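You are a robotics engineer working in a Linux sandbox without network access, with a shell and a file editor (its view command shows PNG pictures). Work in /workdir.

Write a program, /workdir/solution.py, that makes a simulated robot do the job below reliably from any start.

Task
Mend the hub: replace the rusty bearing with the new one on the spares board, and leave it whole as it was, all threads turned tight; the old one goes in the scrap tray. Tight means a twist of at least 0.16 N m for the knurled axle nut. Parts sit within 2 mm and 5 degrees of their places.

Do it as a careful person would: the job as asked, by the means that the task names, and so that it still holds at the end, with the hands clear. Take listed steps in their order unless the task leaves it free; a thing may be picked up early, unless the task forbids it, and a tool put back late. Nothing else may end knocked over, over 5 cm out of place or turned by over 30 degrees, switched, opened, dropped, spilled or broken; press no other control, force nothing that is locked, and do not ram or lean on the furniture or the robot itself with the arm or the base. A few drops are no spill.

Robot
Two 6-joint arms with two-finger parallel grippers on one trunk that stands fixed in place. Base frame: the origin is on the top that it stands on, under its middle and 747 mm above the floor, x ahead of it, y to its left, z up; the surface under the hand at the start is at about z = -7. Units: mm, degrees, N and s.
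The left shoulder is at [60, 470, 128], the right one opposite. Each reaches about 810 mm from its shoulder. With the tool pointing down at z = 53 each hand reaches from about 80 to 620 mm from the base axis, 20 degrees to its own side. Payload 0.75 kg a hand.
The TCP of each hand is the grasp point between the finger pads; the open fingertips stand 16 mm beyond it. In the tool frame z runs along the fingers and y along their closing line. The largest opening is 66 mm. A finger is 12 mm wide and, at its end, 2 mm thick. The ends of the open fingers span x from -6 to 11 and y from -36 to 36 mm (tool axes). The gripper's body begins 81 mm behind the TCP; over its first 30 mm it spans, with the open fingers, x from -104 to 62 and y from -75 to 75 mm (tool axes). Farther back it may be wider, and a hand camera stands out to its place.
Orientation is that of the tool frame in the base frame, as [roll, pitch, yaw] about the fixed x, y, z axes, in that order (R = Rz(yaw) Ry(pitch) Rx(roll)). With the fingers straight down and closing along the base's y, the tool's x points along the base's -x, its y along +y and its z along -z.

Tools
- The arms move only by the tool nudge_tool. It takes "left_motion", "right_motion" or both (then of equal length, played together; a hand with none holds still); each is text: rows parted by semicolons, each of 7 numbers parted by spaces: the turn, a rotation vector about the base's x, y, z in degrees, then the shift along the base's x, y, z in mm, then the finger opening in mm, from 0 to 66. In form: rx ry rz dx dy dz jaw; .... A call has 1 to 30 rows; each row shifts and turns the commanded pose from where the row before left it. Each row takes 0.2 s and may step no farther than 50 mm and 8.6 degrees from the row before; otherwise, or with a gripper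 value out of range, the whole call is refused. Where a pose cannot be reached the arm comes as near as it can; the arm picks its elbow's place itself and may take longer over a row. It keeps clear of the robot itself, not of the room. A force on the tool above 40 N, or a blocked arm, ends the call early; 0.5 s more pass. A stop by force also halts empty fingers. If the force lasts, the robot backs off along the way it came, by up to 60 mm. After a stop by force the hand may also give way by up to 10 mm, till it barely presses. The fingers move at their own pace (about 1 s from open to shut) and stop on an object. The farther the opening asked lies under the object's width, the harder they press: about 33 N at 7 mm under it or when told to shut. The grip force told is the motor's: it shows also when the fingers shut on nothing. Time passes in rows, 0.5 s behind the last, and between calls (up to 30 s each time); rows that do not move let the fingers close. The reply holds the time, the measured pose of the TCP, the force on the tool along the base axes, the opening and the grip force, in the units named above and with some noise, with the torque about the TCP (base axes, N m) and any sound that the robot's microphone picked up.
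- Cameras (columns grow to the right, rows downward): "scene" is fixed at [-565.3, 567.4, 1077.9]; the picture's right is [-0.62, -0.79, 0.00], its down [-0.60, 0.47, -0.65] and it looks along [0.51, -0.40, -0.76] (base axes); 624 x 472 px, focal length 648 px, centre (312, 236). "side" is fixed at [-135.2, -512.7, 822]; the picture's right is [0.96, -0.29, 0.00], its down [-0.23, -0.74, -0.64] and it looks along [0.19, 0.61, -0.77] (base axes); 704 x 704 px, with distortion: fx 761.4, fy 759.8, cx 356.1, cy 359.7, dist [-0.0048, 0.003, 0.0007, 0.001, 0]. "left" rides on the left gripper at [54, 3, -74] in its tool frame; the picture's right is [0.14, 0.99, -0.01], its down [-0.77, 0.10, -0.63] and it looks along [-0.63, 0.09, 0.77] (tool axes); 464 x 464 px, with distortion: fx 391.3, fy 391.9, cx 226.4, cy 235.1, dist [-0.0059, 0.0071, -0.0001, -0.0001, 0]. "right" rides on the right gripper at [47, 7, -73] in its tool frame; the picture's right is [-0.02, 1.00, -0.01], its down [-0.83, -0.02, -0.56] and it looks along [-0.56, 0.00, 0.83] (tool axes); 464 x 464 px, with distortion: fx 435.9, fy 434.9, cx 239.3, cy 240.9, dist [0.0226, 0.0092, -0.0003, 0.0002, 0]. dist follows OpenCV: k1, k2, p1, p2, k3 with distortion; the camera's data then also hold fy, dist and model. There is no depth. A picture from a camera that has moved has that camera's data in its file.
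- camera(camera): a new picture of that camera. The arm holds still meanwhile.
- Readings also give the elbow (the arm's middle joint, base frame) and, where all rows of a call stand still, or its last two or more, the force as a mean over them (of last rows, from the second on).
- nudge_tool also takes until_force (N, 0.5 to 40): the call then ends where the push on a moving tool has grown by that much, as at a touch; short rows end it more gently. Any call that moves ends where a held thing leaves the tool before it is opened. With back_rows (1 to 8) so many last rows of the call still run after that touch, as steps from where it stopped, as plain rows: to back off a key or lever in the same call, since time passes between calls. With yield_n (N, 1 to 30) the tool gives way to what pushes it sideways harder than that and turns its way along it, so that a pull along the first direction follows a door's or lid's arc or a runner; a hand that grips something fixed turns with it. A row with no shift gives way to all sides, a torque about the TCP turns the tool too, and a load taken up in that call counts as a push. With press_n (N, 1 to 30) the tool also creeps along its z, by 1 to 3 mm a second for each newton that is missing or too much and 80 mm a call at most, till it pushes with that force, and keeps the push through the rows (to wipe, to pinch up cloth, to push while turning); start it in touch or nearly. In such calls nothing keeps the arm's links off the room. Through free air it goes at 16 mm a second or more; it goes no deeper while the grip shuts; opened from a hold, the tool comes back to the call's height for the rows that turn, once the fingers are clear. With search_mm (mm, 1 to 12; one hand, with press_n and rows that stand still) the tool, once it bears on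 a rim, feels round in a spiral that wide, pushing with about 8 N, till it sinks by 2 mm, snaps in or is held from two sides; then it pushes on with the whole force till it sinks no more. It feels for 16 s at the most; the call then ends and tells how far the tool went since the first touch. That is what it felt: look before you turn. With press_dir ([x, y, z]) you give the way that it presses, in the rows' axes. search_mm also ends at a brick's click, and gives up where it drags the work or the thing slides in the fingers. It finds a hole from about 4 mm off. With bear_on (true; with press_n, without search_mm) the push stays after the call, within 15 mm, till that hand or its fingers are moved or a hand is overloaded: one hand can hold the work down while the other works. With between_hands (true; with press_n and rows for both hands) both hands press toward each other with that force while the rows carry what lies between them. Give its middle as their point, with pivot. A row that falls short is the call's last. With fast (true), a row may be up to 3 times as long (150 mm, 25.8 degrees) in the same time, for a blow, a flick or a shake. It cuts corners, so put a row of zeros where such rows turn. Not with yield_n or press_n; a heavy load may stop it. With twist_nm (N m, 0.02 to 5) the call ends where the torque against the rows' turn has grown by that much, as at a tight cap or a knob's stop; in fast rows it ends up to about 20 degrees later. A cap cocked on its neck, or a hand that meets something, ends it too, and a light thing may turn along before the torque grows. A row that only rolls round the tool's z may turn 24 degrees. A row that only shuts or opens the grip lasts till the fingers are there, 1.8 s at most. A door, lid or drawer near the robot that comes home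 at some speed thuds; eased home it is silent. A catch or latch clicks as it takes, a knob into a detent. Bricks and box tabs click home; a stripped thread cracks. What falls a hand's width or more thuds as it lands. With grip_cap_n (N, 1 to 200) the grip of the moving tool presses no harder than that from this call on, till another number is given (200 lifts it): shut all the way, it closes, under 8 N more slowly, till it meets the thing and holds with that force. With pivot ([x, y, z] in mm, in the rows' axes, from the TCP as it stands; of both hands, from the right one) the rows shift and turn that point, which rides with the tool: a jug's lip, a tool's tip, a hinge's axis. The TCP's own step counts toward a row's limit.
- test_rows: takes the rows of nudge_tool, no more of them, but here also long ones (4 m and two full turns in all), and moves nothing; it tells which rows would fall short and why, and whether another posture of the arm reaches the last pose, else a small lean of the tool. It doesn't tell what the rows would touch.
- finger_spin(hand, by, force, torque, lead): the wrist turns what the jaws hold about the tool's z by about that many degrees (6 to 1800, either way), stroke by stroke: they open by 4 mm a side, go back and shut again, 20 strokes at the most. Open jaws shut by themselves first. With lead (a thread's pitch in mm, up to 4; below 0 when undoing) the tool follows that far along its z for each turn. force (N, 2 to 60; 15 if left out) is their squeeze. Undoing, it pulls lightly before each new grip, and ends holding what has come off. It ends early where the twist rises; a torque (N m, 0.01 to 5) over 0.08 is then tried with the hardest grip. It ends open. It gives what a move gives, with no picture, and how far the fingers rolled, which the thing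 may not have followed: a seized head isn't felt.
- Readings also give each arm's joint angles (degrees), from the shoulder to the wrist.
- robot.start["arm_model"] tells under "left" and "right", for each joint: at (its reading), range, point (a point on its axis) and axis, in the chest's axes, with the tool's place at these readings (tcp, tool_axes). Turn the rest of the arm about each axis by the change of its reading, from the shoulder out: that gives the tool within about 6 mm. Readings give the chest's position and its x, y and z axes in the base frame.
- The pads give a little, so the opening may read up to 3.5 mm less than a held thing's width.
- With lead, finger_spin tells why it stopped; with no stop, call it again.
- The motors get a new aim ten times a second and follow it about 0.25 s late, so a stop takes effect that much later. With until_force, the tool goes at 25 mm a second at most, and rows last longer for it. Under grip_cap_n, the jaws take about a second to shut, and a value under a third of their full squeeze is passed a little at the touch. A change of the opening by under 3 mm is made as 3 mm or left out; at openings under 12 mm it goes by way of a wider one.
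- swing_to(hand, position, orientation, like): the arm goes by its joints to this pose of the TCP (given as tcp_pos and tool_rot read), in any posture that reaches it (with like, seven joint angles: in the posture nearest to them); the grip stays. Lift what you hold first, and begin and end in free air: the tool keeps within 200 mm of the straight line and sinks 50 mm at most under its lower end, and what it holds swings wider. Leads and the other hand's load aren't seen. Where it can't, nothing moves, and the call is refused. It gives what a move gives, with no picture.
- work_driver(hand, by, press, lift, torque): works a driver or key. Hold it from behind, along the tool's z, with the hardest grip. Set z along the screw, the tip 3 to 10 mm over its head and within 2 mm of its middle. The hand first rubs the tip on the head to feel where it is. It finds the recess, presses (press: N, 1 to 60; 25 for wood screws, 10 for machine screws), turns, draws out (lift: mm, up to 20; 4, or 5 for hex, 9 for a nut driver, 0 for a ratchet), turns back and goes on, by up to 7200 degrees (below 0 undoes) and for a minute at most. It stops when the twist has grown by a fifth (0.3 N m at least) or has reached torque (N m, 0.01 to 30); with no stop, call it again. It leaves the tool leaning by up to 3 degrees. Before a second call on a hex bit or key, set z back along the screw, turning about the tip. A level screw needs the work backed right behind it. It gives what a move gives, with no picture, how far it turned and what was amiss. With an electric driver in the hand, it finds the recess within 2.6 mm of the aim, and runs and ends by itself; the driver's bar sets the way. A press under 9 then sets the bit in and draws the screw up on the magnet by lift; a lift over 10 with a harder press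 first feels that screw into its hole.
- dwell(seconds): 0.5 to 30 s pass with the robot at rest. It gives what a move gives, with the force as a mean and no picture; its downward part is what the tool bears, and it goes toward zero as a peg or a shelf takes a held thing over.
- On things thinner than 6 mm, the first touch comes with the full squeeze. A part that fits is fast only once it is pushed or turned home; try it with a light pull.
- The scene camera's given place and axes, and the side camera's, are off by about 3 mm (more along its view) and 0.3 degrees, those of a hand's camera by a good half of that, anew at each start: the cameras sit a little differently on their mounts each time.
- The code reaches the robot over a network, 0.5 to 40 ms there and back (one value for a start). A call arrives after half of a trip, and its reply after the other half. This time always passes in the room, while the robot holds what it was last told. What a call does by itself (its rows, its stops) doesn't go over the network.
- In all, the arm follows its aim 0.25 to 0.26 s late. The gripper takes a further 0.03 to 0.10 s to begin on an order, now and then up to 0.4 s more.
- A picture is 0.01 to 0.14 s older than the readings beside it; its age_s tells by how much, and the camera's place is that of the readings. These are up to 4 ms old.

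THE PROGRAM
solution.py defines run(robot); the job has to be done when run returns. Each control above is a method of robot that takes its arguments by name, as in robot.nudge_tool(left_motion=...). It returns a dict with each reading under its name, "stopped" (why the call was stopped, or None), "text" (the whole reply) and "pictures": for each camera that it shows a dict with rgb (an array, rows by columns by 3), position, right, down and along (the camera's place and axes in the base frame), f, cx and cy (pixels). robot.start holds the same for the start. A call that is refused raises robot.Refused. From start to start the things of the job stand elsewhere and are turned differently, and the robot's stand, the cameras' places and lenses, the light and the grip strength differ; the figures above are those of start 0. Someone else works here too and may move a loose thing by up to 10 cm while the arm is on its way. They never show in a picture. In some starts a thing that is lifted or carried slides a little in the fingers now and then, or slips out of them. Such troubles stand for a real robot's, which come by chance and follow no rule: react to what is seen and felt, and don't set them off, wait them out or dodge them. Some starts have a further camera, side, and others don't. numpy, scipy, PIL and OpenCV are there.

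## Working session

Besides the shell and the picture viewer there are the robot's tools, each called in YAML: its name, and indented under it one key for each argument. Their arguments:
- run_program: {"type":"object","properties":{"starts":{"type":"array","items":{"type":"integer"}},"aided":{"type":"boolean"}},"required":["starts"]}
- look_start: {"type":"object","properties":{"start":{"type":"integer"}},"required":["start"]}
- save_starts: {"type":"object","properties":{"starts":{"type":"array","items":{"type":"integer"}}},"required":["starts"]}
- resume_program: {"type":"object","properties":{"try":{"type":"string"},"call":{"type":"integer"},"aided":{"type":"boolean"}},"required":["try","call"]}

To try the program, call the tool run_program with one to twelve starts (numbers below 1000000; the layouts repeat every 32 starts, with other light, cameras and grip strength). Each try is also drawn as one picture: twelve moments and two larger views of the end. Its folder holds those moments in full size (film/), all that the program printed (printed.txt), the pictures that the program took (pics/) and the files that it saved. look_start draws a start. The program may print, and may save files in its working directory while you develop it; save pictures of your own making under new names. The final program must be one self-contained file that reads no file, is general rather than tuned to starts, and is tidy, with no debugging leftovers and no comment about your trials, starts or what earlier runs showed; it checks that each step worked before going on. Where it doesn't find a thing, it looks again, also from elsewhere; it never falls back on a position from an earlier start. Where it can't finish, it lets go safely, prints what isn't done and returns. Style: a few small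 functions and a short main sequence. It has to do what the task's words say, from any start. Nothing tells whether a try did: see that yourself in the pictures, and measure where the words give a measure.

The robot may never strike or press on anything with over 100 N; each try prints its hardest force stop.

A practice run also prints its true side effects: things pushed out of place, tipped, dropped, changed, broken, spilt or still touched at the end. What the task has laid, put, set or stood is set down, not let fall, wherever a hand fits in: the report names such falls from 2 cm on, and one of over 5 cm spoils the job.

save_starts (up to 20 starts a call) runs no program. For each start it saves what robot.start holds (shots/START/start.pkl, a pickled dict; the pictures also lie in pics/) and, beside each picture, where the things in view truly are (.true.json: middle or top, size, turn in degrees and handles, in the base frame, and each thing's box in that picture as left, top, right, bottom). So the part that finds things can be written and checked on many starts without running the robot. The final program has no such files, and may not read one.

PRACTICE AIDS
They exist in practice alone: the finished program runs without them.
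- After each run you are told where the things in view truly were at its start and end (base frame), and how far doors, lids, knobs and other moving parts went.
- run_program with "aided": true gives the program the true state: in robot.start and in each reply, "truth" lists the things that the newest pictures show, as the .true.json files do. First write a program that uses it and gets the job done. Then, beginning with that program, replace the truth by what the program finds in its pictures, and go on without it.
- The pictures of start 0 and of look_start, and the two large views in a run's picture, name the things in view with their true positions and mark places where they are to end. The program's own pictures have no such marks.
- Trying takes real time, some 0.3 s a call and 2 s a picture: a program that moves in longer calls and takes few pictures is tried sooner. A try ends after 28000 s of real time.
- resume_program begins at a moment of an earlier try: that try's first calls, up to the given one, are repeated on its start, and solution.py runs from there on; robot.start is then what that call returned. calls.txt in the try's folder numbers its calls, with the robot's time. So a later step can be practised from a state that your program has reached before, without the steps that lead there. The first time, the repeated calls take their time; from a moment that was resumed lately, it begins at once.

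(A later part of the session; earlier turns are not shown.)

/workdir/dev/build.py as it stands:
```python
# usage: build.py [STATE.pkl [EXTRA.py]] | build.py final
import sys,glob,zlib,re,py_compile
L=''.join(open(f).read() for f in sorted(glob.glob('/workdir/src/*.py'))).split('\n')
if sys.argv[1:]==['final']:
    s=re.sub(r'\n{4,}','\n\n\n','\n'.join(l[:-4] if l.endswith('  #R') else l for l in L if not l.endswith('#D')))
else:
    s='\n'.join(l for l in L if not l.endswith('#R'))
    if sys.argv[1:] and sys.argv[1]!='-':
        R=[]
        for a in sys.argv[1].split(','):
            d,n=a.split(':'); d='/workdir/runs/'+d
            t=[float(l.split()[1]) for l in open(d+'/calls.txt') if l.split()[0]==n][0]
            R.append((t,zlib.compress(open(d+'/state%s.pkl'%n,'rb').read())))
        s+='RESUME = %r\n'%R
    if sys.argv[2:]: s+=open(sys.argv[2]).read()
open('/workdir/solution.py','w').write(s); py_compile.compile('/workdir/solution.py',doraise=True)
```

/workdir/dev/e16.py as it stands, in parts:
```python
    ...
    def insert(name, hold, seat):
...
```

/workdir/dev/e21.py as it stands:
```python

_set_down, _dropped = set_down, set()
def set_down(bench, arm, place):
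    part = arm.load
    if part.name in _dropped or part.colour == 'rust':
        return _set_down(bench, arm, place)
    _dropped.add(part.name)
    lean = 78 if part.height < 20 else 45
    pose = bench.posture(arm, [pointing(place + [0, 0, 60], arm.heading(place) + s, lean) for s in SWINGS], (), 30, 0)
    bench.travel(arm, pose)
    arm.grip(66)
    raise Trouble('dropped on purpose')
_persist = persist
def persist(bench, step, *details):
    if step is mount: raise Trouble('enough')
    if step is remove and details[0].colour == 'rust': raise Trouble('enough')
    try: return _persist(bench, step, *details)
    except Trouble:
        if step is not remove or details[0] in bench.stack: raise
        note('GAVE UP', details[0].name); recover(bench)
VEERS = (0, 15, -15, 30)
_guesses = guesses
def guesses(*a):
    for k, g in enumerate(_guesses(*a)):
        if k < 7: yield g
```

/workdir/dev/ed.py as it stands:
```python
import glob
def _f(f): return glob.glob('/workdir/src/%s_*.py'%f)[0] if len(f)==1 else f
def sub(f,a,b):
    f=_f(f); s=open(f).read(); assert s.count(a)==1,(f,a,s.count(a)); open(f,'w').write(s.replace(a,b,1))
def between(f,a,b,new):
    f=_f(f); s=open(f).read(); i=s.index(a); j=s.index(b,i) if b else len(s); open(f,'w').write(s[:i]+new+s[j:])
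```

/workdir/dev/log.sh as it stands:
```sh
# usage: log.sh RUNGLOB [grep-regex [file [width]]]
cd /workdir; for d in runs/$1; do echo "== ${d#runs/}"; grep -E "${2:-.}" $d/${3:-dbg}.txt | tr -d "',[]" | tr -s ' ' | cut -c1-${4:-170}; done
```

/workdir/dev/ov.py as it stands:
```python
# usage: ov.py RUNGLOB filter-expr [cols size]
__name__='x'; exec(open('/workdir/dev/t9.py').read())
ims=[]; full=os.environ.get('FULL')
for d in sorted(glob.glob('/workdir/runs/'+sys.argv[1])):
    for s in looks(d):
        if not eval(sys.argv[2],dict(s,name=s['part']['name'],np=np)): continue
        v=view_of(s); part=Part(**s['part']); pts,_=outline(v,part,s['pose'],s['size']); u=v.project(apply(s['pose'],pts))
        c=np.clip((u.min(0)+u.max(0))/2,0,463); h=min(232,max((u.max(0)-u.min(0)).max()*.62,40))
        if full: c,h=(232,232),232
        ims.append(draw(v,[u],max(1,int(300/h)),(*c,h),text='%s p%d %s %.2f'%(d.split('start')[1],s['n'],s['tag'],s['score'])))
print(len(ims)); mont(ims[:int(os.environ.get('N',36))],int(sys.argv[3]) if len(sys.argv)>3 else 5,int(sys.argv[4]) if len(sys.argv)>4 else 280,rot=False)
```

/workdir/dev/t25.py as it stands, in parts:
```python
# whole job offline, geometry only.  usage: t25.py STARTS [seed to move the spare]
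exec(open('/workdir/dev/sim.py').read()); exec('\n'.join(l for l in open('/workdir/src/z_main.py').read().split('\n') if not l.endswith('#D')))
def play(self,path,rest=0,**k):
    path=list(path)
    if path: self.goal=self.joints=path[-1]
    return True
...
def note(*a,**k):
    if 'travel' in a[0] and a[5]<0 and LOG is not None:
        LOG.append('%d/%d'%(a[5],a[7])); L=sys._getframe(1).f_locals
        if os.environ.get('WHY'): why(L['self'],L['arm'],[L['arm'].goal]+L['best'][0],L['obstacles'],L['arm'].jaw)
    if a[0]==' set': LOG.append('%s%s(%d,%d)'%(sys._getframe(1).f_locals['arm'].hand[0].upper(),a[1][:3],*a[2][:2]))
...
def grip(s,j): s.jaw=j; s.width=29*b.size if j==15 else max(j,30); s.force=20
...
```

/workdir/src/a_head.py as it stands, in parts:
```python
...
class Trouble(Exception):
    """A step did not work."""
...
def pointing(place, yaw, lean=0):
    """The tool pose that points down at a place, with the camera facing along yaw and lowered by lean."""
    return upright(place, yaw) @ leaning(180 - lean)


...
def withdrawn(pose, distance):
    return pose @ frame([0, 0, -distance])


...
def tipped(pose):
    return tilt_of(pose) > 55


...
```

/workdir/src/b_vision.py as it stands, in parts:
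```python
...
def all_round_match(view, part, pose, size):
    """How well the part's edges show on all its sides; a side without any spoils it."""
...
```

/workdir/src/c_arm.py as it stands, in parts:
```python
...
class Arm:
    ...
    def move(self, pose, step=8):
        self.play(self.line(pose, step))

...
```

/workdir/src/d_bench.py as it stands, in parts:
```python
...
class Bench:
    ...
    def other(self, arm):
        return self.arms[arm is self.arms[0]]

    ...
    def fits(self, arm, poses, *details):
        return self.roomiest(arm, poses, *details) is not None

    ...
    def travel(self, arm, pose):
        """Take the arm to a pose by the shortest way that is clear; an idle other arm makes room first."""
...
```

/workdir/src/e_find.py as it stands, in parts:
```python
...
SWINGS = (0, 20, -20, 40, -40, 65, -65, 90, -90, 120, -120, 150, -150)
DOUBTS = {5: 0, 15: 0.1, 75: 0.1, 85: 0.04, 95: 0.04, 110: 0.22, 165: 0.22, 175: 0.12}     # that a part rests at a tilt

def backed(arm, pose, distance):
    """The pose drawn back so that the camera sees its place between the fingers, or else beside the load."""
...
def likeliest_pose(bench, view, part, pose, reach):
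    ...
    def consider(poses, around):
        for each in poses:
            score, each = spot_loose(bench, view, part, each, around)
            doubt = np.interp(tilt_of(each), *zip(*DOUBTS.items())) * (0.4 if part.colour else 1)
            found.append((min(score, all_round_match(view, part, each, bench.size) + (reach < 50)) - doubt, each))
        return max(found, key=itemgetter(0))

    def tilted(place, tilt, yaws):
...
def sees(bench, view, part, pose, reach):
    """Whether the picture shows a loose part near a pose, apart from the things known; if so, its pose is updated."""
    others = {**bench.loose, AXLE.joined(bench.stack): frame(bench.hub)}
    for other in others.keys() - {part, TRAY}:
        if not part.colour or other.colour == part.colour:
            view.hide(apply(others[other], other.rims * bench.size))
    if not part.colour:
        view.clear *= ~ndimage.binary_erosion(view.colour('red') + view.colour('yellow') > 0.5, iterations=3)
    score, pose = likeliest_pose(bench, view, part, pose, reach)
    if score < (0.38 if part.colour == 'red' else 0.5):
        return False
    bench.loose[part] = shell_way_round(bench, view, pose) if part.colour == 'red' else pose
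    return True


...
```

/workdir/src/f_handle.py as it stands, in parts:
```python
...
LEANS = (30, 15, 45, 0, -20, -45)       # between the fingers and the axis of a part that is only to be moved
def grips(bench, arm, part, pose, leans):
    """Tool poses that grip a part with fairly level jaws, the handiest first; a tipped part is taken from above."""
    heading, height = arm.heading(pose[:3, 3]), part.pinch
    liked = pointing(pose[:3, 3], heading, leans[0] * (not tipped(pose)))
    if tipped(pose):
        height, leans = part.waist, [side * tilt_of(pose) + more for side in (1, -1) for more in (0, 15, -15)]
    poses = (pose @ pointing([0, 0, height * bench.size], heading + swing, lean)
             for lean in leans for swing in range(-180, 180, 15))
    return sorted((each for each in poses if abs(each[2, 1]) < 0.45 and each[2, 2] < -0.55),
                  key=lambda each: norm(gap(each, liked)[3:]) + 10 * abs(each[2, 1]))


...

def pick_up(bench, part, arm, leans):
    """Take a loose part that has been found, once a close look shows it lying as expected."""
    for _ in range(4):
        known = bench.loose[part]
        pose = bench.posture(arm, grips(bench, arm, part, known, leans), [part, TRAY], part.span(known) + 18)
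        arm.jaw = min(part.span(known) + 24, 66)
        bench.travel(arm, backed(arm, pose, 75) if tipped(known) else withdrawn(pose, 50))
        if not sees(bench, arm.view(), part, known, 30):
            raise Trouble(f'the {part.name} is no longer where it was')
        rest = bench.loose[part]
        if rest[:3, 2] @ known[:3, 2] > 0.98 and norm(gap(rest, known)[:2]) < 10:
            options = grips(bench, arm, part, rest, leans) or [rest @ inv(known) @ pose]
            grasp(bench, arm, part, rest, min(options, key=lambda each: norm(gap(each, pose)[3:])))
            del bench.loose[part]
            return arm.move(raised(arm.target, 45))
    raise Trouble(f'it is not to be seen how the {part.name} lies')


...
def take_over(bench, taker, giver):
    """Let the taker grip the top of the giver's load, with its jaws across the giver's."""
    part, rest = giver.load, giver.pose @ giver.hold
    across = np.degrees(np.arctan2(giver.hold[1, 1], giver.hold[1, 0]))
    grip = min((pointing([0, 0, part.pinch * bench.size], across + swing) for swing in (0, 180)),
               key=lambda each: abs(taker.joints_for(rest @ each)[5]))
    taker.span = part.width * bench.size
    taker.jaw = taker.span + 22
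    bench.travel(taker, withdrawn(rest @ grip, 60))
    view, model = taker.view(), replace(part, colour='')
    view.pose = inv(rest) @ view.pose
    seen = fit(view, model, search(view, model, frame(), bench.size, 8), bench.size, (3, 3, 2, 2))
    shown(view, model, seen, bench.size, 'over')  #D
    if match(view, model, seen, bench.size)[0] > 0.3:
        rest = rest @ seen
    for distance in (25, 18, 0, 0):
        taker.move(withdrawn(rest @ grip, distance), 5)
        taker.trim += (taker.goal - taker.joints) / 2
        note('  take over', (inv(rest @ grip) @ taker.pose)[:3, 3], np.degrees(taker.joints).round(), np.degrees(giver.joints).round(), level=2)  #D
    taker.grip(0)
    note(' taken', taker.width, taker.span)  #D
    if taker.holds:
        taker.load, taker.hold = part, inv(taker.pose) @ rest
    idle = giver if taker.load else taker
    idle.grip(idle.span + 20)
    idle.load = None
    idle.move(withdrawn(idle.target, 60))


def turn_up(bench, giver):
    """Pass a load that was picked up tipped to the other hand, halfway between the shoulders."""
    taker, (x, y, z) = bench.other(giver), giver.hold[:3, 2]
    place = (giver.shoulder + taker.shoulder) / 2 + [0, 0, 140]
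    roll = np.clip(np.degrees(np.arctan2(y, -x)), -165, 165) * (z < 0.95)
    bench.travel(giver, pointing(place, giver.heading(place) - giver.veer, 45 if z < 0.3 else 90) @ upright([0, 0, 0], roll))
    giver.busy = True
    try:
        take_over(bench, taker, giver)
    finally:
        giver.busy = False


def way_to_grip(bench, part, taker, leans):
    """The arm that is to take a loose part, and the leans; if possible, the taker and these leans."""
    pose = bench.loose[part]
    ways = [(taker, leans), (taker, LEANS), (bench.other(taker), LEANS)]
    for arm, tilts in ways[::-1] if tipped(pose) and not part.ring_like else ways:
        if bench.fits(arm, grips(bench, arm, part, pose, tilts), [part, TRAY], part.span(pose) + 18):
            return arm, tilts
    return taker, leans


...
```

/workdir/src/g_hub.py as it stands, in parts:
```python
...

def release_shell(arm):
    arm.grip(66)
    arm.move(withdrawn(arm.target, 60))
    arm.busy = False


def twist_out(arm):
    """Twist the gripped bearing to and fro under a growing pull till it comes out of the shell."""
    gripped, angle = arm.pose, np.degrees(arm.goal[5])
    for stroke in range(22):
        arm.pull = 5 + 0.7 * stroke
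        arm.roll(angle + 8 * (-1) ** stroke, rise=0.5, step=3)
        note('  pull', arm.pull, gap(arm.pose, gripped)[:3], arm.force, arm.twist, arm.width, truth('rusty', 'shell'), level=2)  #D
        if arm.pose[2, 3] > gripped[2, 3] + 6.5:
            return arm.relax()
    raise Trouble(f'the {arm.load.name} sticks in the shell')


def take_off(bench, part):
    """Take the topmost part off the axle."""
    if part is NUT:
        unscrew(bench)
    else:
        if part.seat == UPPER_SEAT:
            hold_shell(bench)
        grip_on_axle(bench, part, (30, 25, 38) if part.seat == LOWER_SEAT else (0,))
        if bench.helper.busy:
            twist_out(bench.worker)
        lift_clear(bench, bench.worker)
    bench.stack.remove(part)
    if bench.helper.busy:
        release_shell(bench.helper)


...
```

```bash
cd /workdir; bash dev/log.sh '048*' 'STEP remove|TROUB|!|Error|GAVE| set |taken' dbg 190 | sed -E 's/\(axle st[^)]*\)//; s/remove:[0-9]+ park:[0-9]+//' | grep -v purpose
```

```text
== 048_start11
81/110 STEP remove axle nut  (knurled 178 -152 128 0)
254/320 STEP remove axle nut  (knurled 278 -255 1 180)
297/367 set axle nut 283.25 -228.69 2.13
300/372 STEP remove dust cap 
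343/423 STEP remove dust cap 
345/433 TROUBLE the dust cap is not to be seen |  fetch:1199 find:903
352/440 STEP remove dust cap 
364/464 TROUBLE the left arm finds no clear way |  fetch:1200 pick_up:1084 travel:724
368/468 STEP remove dust cap 
373/482 TROUBLE the left arm finds no clear way |  fetch:1200 pick_up:1084 travel:724
373/482 GAVE UP dust cap
380/491 STEP remove hub shell 
420/534 TROUBLE the right arm finds no clear way |  put_aside:1136 set_down:1686 travel:724
424/538 STEP remove hub shell 
444/558 set hub shell 264.19 -30.31 1.51
447/562 STEP remove spacer tube 
499/622 STEP remove spacer tube 
518/652 ! right stopped in row 5 (right hand): the held thing left the tool; the commanded pose is now the measured one 270.85 -94.8 81.27 -2.1 -5.4 -2.5
518/652 TROUBLE the right arm was stopped on its way |  fetch:1202 turn_up:1174 travel:726 follow:500 play:489
525/659 STEP remove spacer tube 
533/684 TROUBLE the left arm finds no clear way |  fetch:1200 pick_up:1084 travel:724
537/688 STEP remove spacer tube 
542/704 TROUBLE the left arm finds no clear way |  fetch:1200 pick_up:1084 travel:724
542/704 GAVE UP spacer tube
== 048_start14
82/120 STEP remove axle nut  (knurled 121 -66 139 0)
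226/298 STEP remove axle nut  (knurled 240 -105 4 180)
274/358 set axle nut 256.55 -79.15 -2.97
277/362 STEP remove dust cap 
319/413 STEP remove dust cap 
346/536 TROUBLE the dust cap is not to be seen |  fetch:1199 find:903
350/550 STEP remove dust cap 
372/648 TROUBLE the dust cap is not to be seen |  fetch:1199 find:903
376/661 STEP remove dust cap 
381/681 TROUBLE the left arm finds no clear way |  fetch:1200 pick_up:1084 travel:724
381/681 GAVE UP dust cap
388/691 STEP remove hub shell 
429/736 TROUBLE the right arm finds no clear way |  put_aside:1136 set_down:1686 travel:724
433/740 STEP remove hub shell 
457/765 set hub shell 252.29 12.01 -1.79
460/770 STEP remove spacer tube 
512/832 STEP remove spacer tube 
542/881 taken 15.5 16.283173652216234
568/916 set spacer tube 172.96 55.58 1.82
608/971 set spacer tube 287.98 -143.38 0.72
== 048_start2
82/111 STEP remove axle nut  (knurled 181 -166 132 0)
216/278 ! right "right hand out of reach approached as far as the arm can: row 3 (row 3: the arm would meet the robots body; short by 5.0 mm and 6.0 degrees)" 110.94 55.53 117.36 2.5 1.2 4.0
216/278 TROUBLE the right arm was stopped on its way |  put_aside:1136 set_down:1686 travel:726 follow:500 play:489
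220/282 STEP remove axle nut  (knurled 102 53 117 62)
246/309 set axle nut 168.27 -31.04 -1. 
249/313 STEP remove dust cap  (dust ca 180 -167 120 0)
288/360 STEP remove dust cap  (dust ca 237 -57 9 125)
319/484 TROUBLE the dust cap is not to be seen |  fetch:1199 find:903
323/491 STEP remove dust cap  (dust ca 237 -57 9 125)
356/621 TROUBLE the dust cap is not to be seen |  fetch:1199 find:903
360/627 STEP remove dust cap  (dust ca 237 -57 9 125)
393/754 TROUBLE the dust cap is not to be seen |  fetch:1199 find:903
393/754 GAVE UP dust cap
402/776 STEP remove hub shell  (hub she 180 -167 78 0)
443/821 TROUBLE the right arm finds no clear way |  put_aside:1136 set_down:1686 travel:724
447/824 STEP remove hub shell  (hub she 181 -168 195 0)
464/844 set hub shell 348.23 -307.28 2.43
467/848 STEP remove spacer tube 
519/910 STEP remove spacer tube  (spacer 295 -222 6 90)
549/959 taken 14.6 15.946341910019488
572/990 set spacer tube 236.06 -1.08 4.85
612/1042 set spacer tube 299.66 -216.23 4.13
== 048_start3
85/126 STEP remove axle nut  (knurled 148 -17 147 0)
188/256 STEP remove axle nut  (knurled 39 -189 0 180)
232/314 set axle nut 4.36 -167.98 -0.9 
235/318 STEP remove dust cap 
278/371 STEP remove dust cap 
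323/440 ! left stopped in row 1 (left hand): the held thing left the tool; the commanded pose is now the measured one 50.7 1.07 269.22 -0.6 0.7 0.4
323/440 TROUBLE the left arm was stopped on its way |  fetch:1202 turn_up:1177 take_over:1159 grip:561 relax:557 play:489
323/440 ! anchor refused
325/441 ! anchor refused
325/441 STEP remove dust cap 
328/445 ! left stopped (left hand): the arm was blocked (hand on the other arm); the commanded pose is now the measured one 99.92 0.53 290.1 0.4 1.6 3.8
329/446 ! left stopped (left hand): the force on the tool passed its limit at 51 N (the readings are from after the stop) (hand on the other arm); the commanded pose is now the measured one 
346/472 taken 20.3 21.124609461729587
381/513 set dust cap 215.82 103.62 -0.13
424/577 set dust cap -76.65 -151.34 0.67
430/586 STEP remove hub shell 
472/633 TROUBLE the right arm finds no clear way |  put_aside:1136 set_down:1686 travel:724
476/637 STEP remove hub shell 
497/661 set hub shell -156.52 -203.15 0.74
500/665 STEP remove spacer tube 
557/735 STEP remove spacer tube 
588/785 taken 16.9 17.95591804247015
610/817 set spacer tube 225.44 87. 2.03
649/870 set spacer tube 176.48 -167.29 2.41
```

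```bash
cd /workdir; sed -n '/^278\//,/^381\//p' runs/048_start3/all.txt | cut -c1-210 | grep -v creep; for s in 11 14; do grep -E "travel.*room -|see loose (dust|spacer)" runs/048_start$s/all.txt | cut -c1-150 | head -24; done
```

```text
278/371 STEP remove dust cap []
278/371    travel right [ -58.07 -178.61   75.21] [114.  11. 110.  -4.  57. -15.] room 28 ends 35 20
284/379   see loose dust cap [-115.8  -193.69    3.71] [ 0. -0.] 0.59 scores [0.18 0.18 0.18] p37
284/379    travel right [ -34.46 -218.22  163.95] [113.  -4. 107.  -4.  75. -16.] room 42 ends 42 7
287/392   see loose dust cap [-125.42 -186.64    7.66] [-0.1  0. ] 0.96 scores [0.66 0.66 0.84] p38
287/392    travel right [ -88.98 -192.32   84.09] [120.  10. 109.  -4.  59. -59.] room 42 ends 42 10
290/396   see loose dust cap [-124.99 -188.19   10.43] [-0.1  0. ] 0.96 scores [0.58 0.58 0.84] p39
290/396    travel right [-105.32 -216.61   74.87] [125.   9. 112.  -4.  57.  -7.] room 57 ends 57 10
293/401   see loose dust cap [-123.83 -187.12   10.58] [-0.1  0. ] 0.98 scores [0.86 0.61 0.86] p40
303/413  grasp dust cap 34.3 33.0 f 0.1 [ 0.26  0.28 -2.07]
304/413   see hand dust cap [-122.68 -187.35   12.05] [-0.5  0.2] 0.88 scores [0.88 0.8  0.7  0.58] slid [ 1.   -0.83 -1.29 -0.03 -0.37  0.  ] free [ 1.11 -0.84 -1.71  0.56 -0.2   0.  ] p41
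305/415    travel right [ 60.    0.1 267.9] [ 92.   3. 123.  -3. -38.  -0.] room 19 ends 19 20
311/423    travel left [ 58.64  66.18 268.6 ] [-90. -10. 134.  -4. -32. -87.] room 9 ends 9 26
318/432   see over dust cap [-0.52  0.56 -4.2 ] [-0.   0.5] 0.75 p42
319/435   take over [ -0.63  -2.92 -26.07] [-89.  -3. 127.  -2. -33. -88.] [ 92.   3. 123.  -3. -38.  -0.]
320/436   take over [ -0.15  -2.59 -18.26] [-89.  -1. 126.  -2. -33. -89.] [ 92.   3. 123.  -3. -38.  -0.]
321/437   take over [ 0.23 -0.69  0.98] [-89.   3. 122.  -2. -33. -88.] [ 92.   3. 123.  -3. -38.  -0.]
322/438   take over [ 0.07 -0.67  1.08] [-89.   3. 122.  -2. -33. -89.] [ 92.   3. 123.  -3. -38.  -0.]
323/440   ! left ['stopped in row 1 (left hand): the held thing left the tool; the commanded pose is now the measured one'] [ 50.7    1.07 269.22] [-0.6, 0.7, 0.4]
323/440 TROUBLE the left arm was stopped on its way | remove:1585 park:1211 fetch:1202 turn_up:1177 take_over:1159 grip:561 relax:557 play:489
323/440   ! anchor refused
325/441   ! anchor refused
325/441 STEP remove dust cap []
325/441    travel left [330.  410.1 317.9] [-12.  -2.  75.  -2. 108.  -1.] room 11 ends 2 30
328/445   ! left ['stopped (left hand): the arm was blocked (hand on the other arm); the commanded pose is now the measured one'] [ 99.92   0.53 290.1 ] [0.4, 1.6, 3.8]
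329/446   ! left ['stopped (left hand): the force on the tool passed its limit at 51 N (the readings are from after the stop) (hand on the other arm); the commanded pose is now the measured one'] [ 99.21  -4.05
331/452    travel right [ 60.    0.1 267.9] [ 92.   3. 123.  -3. -38.  -0.] room 66 ends 66 3
333/454    travel left [ 59.91  65.15 274.61] [-89. -11. 133.  -3. -30. -87.] room 4 ends 4 25
340/464   see over dust cap [-0.13 -2.13 -4.43] [ 0.1 -0.5] 0.77 p43
341/466   take over [ -0.66  -3.39 -25.31] [-90.  -3. 126.  -4. -32. -87.] [ 92.   2. 123.  -3. -38.  -1.]
342/467   take over [  0.    -0.76 -17.96] [-90.  -1. 125.  -5. -32. -86.] [ 92.   2. 123.  -3. -38.  -1.]
343/469   take over [ 0.83 -0.74 -0.27] [-90.   2. 122.  -5. -32. -86.] [ 92.   2. 123.  -3. -38.  -1.]
344/470   take over [0.97 0.05 0.33] [-90.   2. 122.  -5. -32. -86.] [ 92.   2. 123.  -3. -38.  -1.]
346/472  taken 20.3 21.124609461729587
349/476    travel right [ 330.  -409.9  317.9] [ 15.  -2.  75.  -4. 104.   2.] room 9 ends 9 26
355/486    travel left [215.94 104.95  59.17] [-66.  26.  92.  -1.  63.  15.] room 27 ends 29 27
363/495   see hand dust cap [216.99 104.74  49.42] [0.1 0.4] 0.75 scores [0.75 0.72 0.58 0.57] slid [-0.1   0.44 -0.02  0.11 -0.35 -0.  ] free [-0.13  0.4   0.01  0.28 -0.43 -0.  ] p44
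328/402    travel right [  36. -164.   60.] [ 51.  29. 141. -82. -76.  10.] room -5 ends 2 37
343/423    travel right [  42.8  -195.72   75.42] [ 92.   2. 117.   2.  60. -16.] room -9 ends 0 50
343/423    travel right [  97.15 -212.33  164.44] [ 80.  -7. 108.   2.  79. -68.] room -9 ends 0 42
343/423    travel right [  31.07 -204.51  164.44] [ 95.  -6. 107.   2.  79. -17.] room -9 ends 0 57
343/423    travel right [  58.93 -199.99  164.44] [  89.   -5.  106.    2.   79. -148.] room -9 ends 0 60
343/423    travel right [ 132.16 -207.03  164.44] [ 73.  -4. 106.   2.  79. -17.] room -9 ends 0 39
343/423    travel right [ 215.31 -277.99  164.44] [  49.   -9.  110.    2.   79. -123.] room -9 ends 0 92
343/423    travel right [ 329.9 -410.   317.9] [ 11.  -2.  74.   2. 108.   0.] room -9 ends 0 48
345/433    travel right [ 329.9 -410.   317.9] [ 11.  -2.  74.   2. 108.   0.] room -9 ends 0 48
359/453   see loose dust cap [  19.32 -128.97   12.98] [-0.  0.] 0.82 scores [0.51 0.51 0.7 ] p40
362/457   see loose dust cap [  18.82 -127.96   11.25] [-0.1  0.1] 0.92 scores [0.55 0.55 0.8 ] p41
364/464    travel left [ 41.59 -78.46  60.93] [-90.  45.  62.  -6.  60.  30.] room -10 ends -10 35
371/475   see loose dust cap [  19.07 -128.46   11.94] [-0.   0.1] 0.92 scores [0.53 0.53 0.79] p42
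373/482    travel left [ 41.84 -78.98  61.64] [-90.  45.  62.  -6.  60.  30.] room -10 ends -10 35
420/534    travel right [264. -32.  60.] [  49.   29.  100.   66.   41. -102.] room -11 ends -11 18
502/627   see loose spacer tube [ 301.09 -152.99   10.47] [-4.  57.2] 0.74 scores [0.08 0.08 0.7 ] p51
505/636   see loose spacer tube [ 301.84 -152.1     9.43] [-4.  57.2] 0.8 scores [0.76 0.   0.76] p52
528/663   see loose spacer tube [ 291.73 -148.14    6.84] [-1.3 56.9] 0.83 scores [0.   0.   0.78] p54
531/672   see loose spacer tube [292.82 -95.24   8.34] [ -1.8 -57.2] 0.72 scores [0.   0.   0.68] p55
533/684    travel left [ 283.34 -137.08   78.68] [ -71.   76.    0.    3.   87. -156.] room -41 ends -41 33
540/692   see loose spacer tube [292.54 -96.29   9.5 ] [ -2.1 -57.3] 0.74 scores [0.  0.  0.7] p56
542/704    travel left [ 283.14 -138.13   80.64] [ -71.   76.    0.    3.   87. -156.] room -41 ends -41 33
322/419   see loose dust cap [-61.96 -93.28   9.9 ] [-45.6  34.6] 0.17 scores [0.06 0.06 0.1 ] p39
325/432   see loose dust cap [  46.34 -165.3    15.56] [-42.9 -21.6] 0.78 scores [0.   0.   0.56] p40
328/446   see loose dust cap [ 35.54 -91.88  17.44] [-5.3 56.9] 0.27 scores [0.   0.   0.06] p41
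331/461   see loose dust cap [  47.08 -169.    -10.14] [ 0. -0.] 0.28 scores [0.26 0.26 0.26] p42
334/475   see loose dust cap [  45.4  -163.89   13.4 ] [-42.8 -20. ] 0.71 scores [0.23 0.23 0.49] p43
337/491   see loose dust cap [  42.98 -164.97    8.41] [-40.6 -18.8] 0.74 scores [0.   0.   0.36] p44
340/506   see loose dust cap [127.95 -85.17  36.29] [-14.7  55.3] 0.29 scores [0.   0.   0.07] p45
343/521   see loose dust cap [ 203.8  -277.59   12.84] [-0. -0.] 0.67 scores [0.21 0.21 0.21] p46
346/536   see loose dust cap [-24.95  30.44  20.98] [-0. -0.] 0.22 scores [0.18 0.18 0.18] p47
353/556   see loose dust cap [  41.31 -183.43   25.62] [43.8 36.9] 0.32 scores [0.24 0.24 0.26] p48
356/570   see loose dust cap [  41.36 -174.49   10.61] [47.8 31.5] 0.32 scores [0.   0.   0.27] p49
359/582   see loose dust cap [  37.24 -184.36   34.59] [42.7 38. ] 0.37 scores [0.   0.   0.28] p50
362/598   see loose dust cap [  34.54 -175.57   12.38] [28.4 49.4] 0.42 scores [0.   0.   0.11] p51
365/612   see loose dust cap [240.41 -95.46  25.58] [-0. -0.] 0.72 scores [0.25 0.25 0.32] p52
368/628   see loose dust cap [ 199.26 -273.46   16.13] [ 46.2 -15.5] 0.77 scores [0.15 0.15 0.29] p53
372/648   see loose dust cap [ 7.31 15.23  5.12] [57.2 -0.7] 0.31 scores [0.2  0.2  0.24] p54
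379/665   see loose dust cap [  45.53 -164.2    14.17] [-43.  -20.3] 0.76 scores [0.19 0.19 0.54] p55
381/681    travel left [  90.63 -136.71   64.74] [-84.  54.  46. -10.  62.  87.] room -22 ends -22 37
429/736    travel right [252.  12.  60.] [ 62.  29. 100.  60.  21. -81.] room -13 ends -13 19
515/836   see loose spacer tube [ 293.18 -177.9     3.81] [-4.4 57.1] 0.71 scores [0.08 0.08 0.67] p64
518/846   see loose spacer tube [ 291.95 -179.65    7.24] [-3.3 57.2] 0.85 scores [0.81 0.31 0.81] p65
577/935   see loose spacer tube [173.14  52.81   0.87] [-0.1 -0.1] 0.8 scores [0.8 0.8 0.8] p69
```

```bash
cd /workdir && N=32 python3 dev/ov.py '048*' 'tag=="over" or (tag=="loose" and name=="dust cap" and score>.58)' 8 190
```

```text
29
```

View /workdir/tmp/m.png

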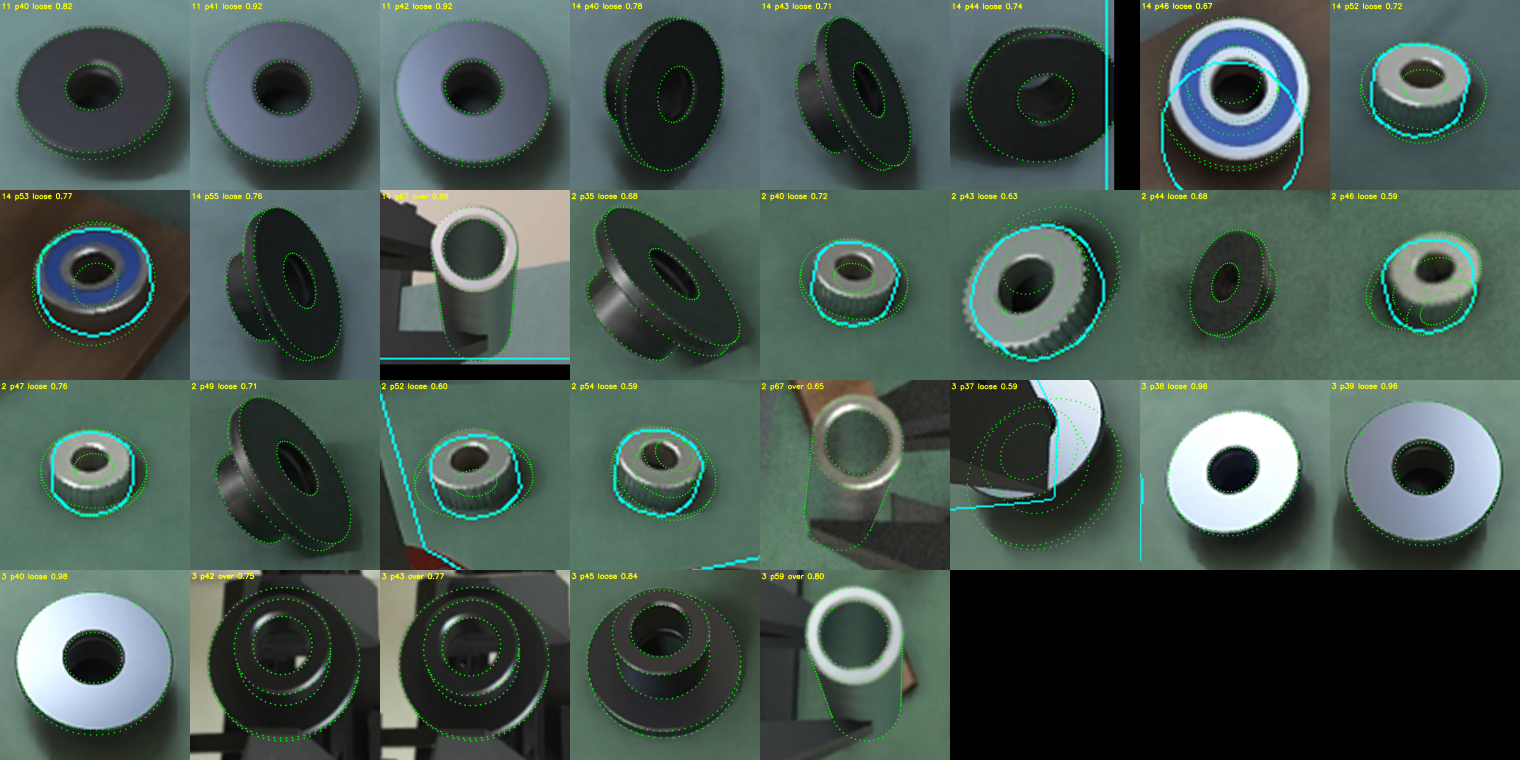

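```bash
cd /workdir && python3 - <<'E'
import sys; sys.path.insert(0,'/workdir/dev')
from ed import *
sub('e',"110: 0.22, 165: 0.22, 175: 0.12}     # that a part rests at a tilt","105: 0.2, 125: 0.15, 160: 0.2, 175: 0.12}    # tilt: doubt")
sub('e','''            found.append((min(score, all_round_match(view, part, each, bench.size) + (reach < 50)) - doubt, each))
        return max(found, key=itemgetter(0))
''','''            score = min(score, all_round_match(view, part, each, bench.size)) if reach > 50 else score
            found.append((score - doubt, score, each))
        return max(found, key=itemgetter(0))[1:]
''')
sub('e',"else 0.5):","else 0.52):")
sub('f',"    for arm, tilts in ways[::-1] if tipped(pose) and not part.ring_like else ways:\n","    for arm, tilts in ((taker, leans), (taker, LEANS), (bench.other(taker), LEANS)):\n")
sub('f',"    ways = [(taker, leans), (taker, LEANS), (bench.other(taker), LEANS)]\n","")
sub('f','''        bench.travel(arm, backed(arm, pose, 75) if tipped(known) else withdrawn(pose, 50))
''','''        stands = [backed(arm, pose, 75), withdrawn(pose, 110)] * int(tipped(known)) + [withdrawn(pose, 50)]
        bench.travel(arm, next((each for each in stands if bench.fits(arm, [each], [part], arm.jaw, 0)), stands[-1]))
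''')
sub('f','''    poses = (pose @ pointing([0, 0, height * bench.size], heading + swing, lean)
''','''    poses = (withdrawn(pose @ pointing([0, 0, height * bench.size], heading + swing, lean), -2.5 * tipped(pose))
''')
between('f',"    for distance in (25, 18, 0, 0):","def turn_up",'''    taker.busy = True
    for distance in (25, 18, 0, 0):
        taker.move(withdrawn(rest @ grip, distance), 5)
        taker.trim += (taker.goal - taker.joints) / 2
    with suppress(Trouble):
        taker.grip(0)
    taker.play([], rest=3)
    note(' taken', taker.width, taker.span, (inv(rest @ grip) @ taker.pose)[:3, 3])  #D
    if not taker.holds:
        raise Trouble(f'the fingers missed the {part.name}')
    taker.load, taker.hold, taker.busy = part, inv(taker.pose) @ rest, False
    back_off(giver)


''')
between('g','def release_shell','def twist_out','')
sub('f','def pick_up(','''def back_off(arm):
    """Open the fingers wide and draw them back from what they helped to hold."""
    arm.load = None
    arm.grip(66)
    arm.move(withdrawn(arm.target, 60))
    arm.busy = False


def pick_up(''')
sub('g','release_shell(bench.helper)','back_off(bench.helper)'); sub('z','release_shell(arm)','back_off(arm)')
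sub('dev/e21.py',"place + [0, 0, 60]","place + [0, 0, 85 if part.colour == 'red' else 64]")
E
python3 dev/build.py - dev/e21.py
```

```text
(no output)
```

run_program:
  starts: [2,14,21,28,31]
  aided: true

```text
start 2: the program ran to its end; ended at 754 s after 530 calls; force stops 0; side effects: none; picture: runs/049_start2/film.png
truly, at the start (base frame, mm): axle stand middle [181.0, -166.0, 67.0], turned -102.0 degrees; bearing middle [181.0, -310.0, 11.0], turned 158.0 degrees; hub shell middle [181.0, -166.0, 78.0], turned -102.0 degrees; bearing middle [181.0, -166.0, 109.0], turned -102.0 degrees; dust cap middle [181.0, -166.0, 120.0], turned -102.0 degrees; knurled axle nut middle [181.0, -166.0, 132.0], turned -102.0 degrees; scrap tray top [88.0, 135.0, 2.0], turned 100.0 degrees; orange t-shirt middle [295.0, 445.0, 30.0], its own corners (two of the hem, then the upper outer ends) [[259.0, 523.0, 0.0], [297.0, 454.0, 0.0], [212.0, 373.0, -1.0], [352.0, 519.0, -1.0]], the middle of its top edge [291.0, 351.0, 0.0], 21% lying open; spares board middle [217.0, -305.0, 2.0], turned -55.0 degrees
truly, at the end (base frame, mm): axle stand middle [181.0, -166.0, 67.0], turned -102.0 degrees; bearing middle [181.0, -310.0, 11.0], turned 158.0 degrees; spacer tube middle [315.0, -300.0, 6.0], turned 61.0 degrees; hub shell middle [354.0, -244.0, 23.0], turned -88.0 degrees; bearing middle [323.0, -246.0, 24.0], turned -88.0 degrees; dust cap middle [273.0, -64.0, 4.0], turned 149.0 degrees; knurled axle nut middle [160.0, -33.0, 4.0], turned -166.0 degrees; rusty bearing middle [180.0, -166.0, 48.0], turned -102.0 degrees; scrap tray top [88.0, 135.0, 2.0], turned 100.0 degrees; orange t-shirt middle [295.0, 445.0, 30.0], its own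 corners (two of the hem, then the upper outer ends) [[259.0, 523.0, 0.0], [297.0, 454.0, 0.0], [212.0, 373.0, -1.0], [352.0, 519.0, -1.0]], the middle of its top edge [291.0, 351.0, 0.0], 21% lying open; spares board middle [217.0, -305.0, 2.0], turned -55.0 degrees
Stopped because enough. Not done: remove rusty bearing, mount new bearing, mount spacer tube, mount hub shell, mount dust cap, mount axle nut.

start 14: the program ran to its end; ended at 1025 s after 752 calls; force stops 0; side effects: none; picture: runs/049_start14/film.png
truly, at the start (base frame, mm): axle stand middle [121.0, -66.0, 70.0], turned -119.0 degrees; bearing middle [202.0, -278.0, 12.0], turned 144.0 degrees; hub shell middle [121.0, -66.0, 81.0], turned -119.0 degrees; bearing middle [121.0, -66.0, 113.0], turned -119.0 degrees; dust cap middle [121.0, -66.0, 124.0], turned -119.0 degrees; knurled axle nut middle [121.0, -66.0, 139.0], turned 65.0 degrees; rusty bearing middle [121.0, -66.0, 49.0], turned -119.0 degrees; scrap tray top [266.0, 227.0, 2.0], turned 71.0 degrees; hub leaflet middle [461.0, -107.0, 131.0], turned -96.0 degrees; spares board middle [214.0, -267.0, 3.0], turned -73.0 degrees; scrap tray middle [266.0, 227.0, 9.0], turned -109.0 degrees
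truly, at the end (base frame, mm): 
Stopped because enough. Not done: remove rusty bearing, mount new bearing, mount spacer tube, mount hub shell, mount dust cap, mount axle nut.

start 21: the program ran to its end; ended at 875 s after 668 calls; force stops 0; side effects: none; picture: runs/049_start21/film.png
truly, at the start (base frame, mm): axle stand middle [200.0, -38.0, 66.0], turned -98.0 degrees; bearing middle [183.0, -331.0, 10.0], turned -74.0 degrees; hub shell middle [200.0, -38.0, 77.0], turned -98.0 degrees; bearing middle [200.0, -38.0, 107.0], turned -98.0 degrees; dust cap middle [200.0, -38.0, 118.0], turned -98.0 degrees; knurled axle nut middle [200.0, -38.0, 130.0], turned -98.0 degrees; rusty bearing middle [200.0, -38.0, 46.0], turned -98.0 degrees; scrap tray top [199.0, 150.0, 0.0], turned 96.0 degrees; hub leaflet middle [430.0, -155.0, 129.0], turned -107.0 degrees; scrap tray middle [199.0, 150.0, 7.0], turned -84.0 degrees; spares board middle [159.0, -300.0, 1.0], turned -88.0 degrees; orange t-shirt middle [448.0, 381.0, 29.0], its own corners (two of the hem, then the upper outer ends) [[435.0, 466.0, -2.0], [452.0, 389.0, -2.0], [348.0, 335.0, -2.0], [523.0, 436.0, -2.0]], the middle of its top edge [418.0, 292.0, -1.0], 21% lying open
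truly, at the end (base frame, mm): axle stand middle [200.0, -38.0, 66.0], turned -98.0 degrees; bearing middle [183.0, -331.0, 10.0], turned -74.0 degrees; spacer tube middle [200.0, -38.0, 77.0], turned -98.0 degrees; hub shell middle [248.0, -209.0, 22.0], turned -2.0 degrees; bearing middle [247.0, -239.0, 21.0], turned -2.0 degrees; dust cap middle [297.0, -155.0, 3.0], turned -110.0 degrees; knurled axle nut middle [130.0, -148.0, 2.0], turned -82.0 degrees; rusty bearing middle [200.0, -38.0, 46.0], turned -98.0 degrees; scrap tray top [199.0, 150.0, 0.0], turned 96.0 degrees; orange t-shirt middle [448.0, 381.0, 29.0], its own corners (two of the hem, then the upper outer ends) [[435.0, 466.0, -2.0], [452.0, 389.0, -2.0], [348.0, 335.0, -2.0], [523.0, 436.0, -2.0]], the middle of its top edge [418.0, 292.0, -1.0], 21% lying open; hub leaflet middle [430.0, -155.0, 129.0], turned -107.0 degrees; spares board middle [159.0, -300.0, 1.0], turned -88.0 degrees; scrap tray middle [199.0, 150.0, 7.0], turned -84.0 degrees
Stopped because the hub is not to be seen. Not done: remove spacer tube, remove rusty bearing, mount new bearing, mount spacer tube, mount hub shell, mount dust cap, mount axle nut.

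start 28: the program ran to its end; ended at 1093 s after 748 calls; force stops 0; side effects: none; picture: runs/049_start28/film.png
truly, at the start (base frame, mm): axle stand middle [144.0, 60.0, 73.0], turned -91.0 degrees; bearing middle [186.0, -235.0, 9.0], turned -98.0 degrees; hub shell middle [144.0, 60.0, 85.0], turned -91.0 degrees; bearing middle [144.0, 60.0, 119.0], turned -91.0 degrees; dust cap middle [144.0, 60.0, 131.0], turned -91.0 degrees; knurled axle nut middle [144.0, 60.0, 146.0], turned -98.0 degrees; scrap tray top [128.0, 282.0, 0.0], turned 105.0 degrees; hub leaflet middle [423.0, 163.0, 129.0], turned -70.0 degrees; orange t-shirt middle [380.0, 544.0, 28.0], its own corners (two of the hem, then the upper outer ends) [[358.0, 627.0, -2.0], [383.0, 552.0, -2.0], [286.0, 487.0, -3.0], [448.0, 607.0, -3.0]], the middle of its top edge [360.0, 452.0, -2.0], 21% lying open; scrap tray middle [128.0, 282.0, 7.0], turned -75.0 degrees; spares board middle [175.0, -205.0, 0.0], turned -103.0 degrees
truly, at the end (base frame, mm): 
Stopped because enough. Not done: remove rusty bearing, mount new bearing, mount spacer tube, mount hub shell, mount dust cap, mount axle nut.

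start 31: the program ran to its end; ended at 996 s after 689 calls; force stops 0; side effects: none; picture: runs/049_start31/film.png
truly, at the start (base frame, mm): axle stand middle [169.0, -123.0, 63.0], turned -82.0 degrees; bearing middle [237.0, -378.0, 4.0], turned -111.0 degrees; hub shell middle [169.0, -123.0, 74.0], turned -82.0 degrees; bearing middle [169.0, -123.0, 106.0], turned -82.0 degrees; dust cap middle [169.0, -123.0, 117.0], turned -82.0 degrees; knurled axle nut middle [169.0, -123.0, 131.0], turned 147.0 degrees; scrap tray top [80.0, 185.0, -5.0], turned 130.0 degrees; orange t-shirt middle [292.0, 439.0, 24.0], its own corners (two of the hem, then the upper outer ends) [[258.0, 518.0, -7.0], [294.0, 448.0, -7.0], [207.0, 370.0, -8.0], [351.0, 511.0, -8.0]], the middle of its top edge [285.0, 345.0, -7.0], 21% lying open; spares board middle [207.0, -341.0, -5.0], turned -103.0 degrees; hub leaflet middle [394.0, 74.0, 124.0], turned -59.0 degrees
truly, at the end (base frame, mm): axle stand middle [169.0, -123.0, 63.0], turned -81.0 degrees; bearing middle [237.0, -378.0, 4.0], turned -111.0 degrees; spacer tube middle [169.0, -123.0, 74.0], turned -82.0 degrees; hub shell middle [47.0, -191.0, 17.0], turned 36.0 degrees; bearing middle [66.0, -217.0, 17.0], turned 37.0 degrees; dust cap middle [121.0, -156.0, 8.0], turned -60.0 degrees; knurled axle nut middle [303.0, -108.0, -3.0], turned -77.0 degrees; rusty bearing middle [169.0, -123.0, 42.0], turned -82.0 degrees; scrap tray top [80.0, 185.0, -5.0], turned 130.0 degrees; orange t-shirt middle [292.0, 439.0, 24.0], its own corners (two of the hem, then the upper outer ends) [[258.0, 518.0, -7.0], [294.0, 448.0, -7.0], [207.0, 370.0, -8.0], [351.0, 511.0, -8.0]], the middle of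 its top edge [285.0, 345.0, -7.0], 21% lying open; spares board middle [207.0, -341.0, -5.0], turned -103.0 degrees; hub leaflet middle [394.0, 74.0, 124.0], turned -59.0 degrees
Stopped because the hub is not to be seen. Not done: remove spacer tube, remove rusty bearing, mount new bearing, mount spacer tube, mount hub shell, mount dust cap, mount axle nut.
```

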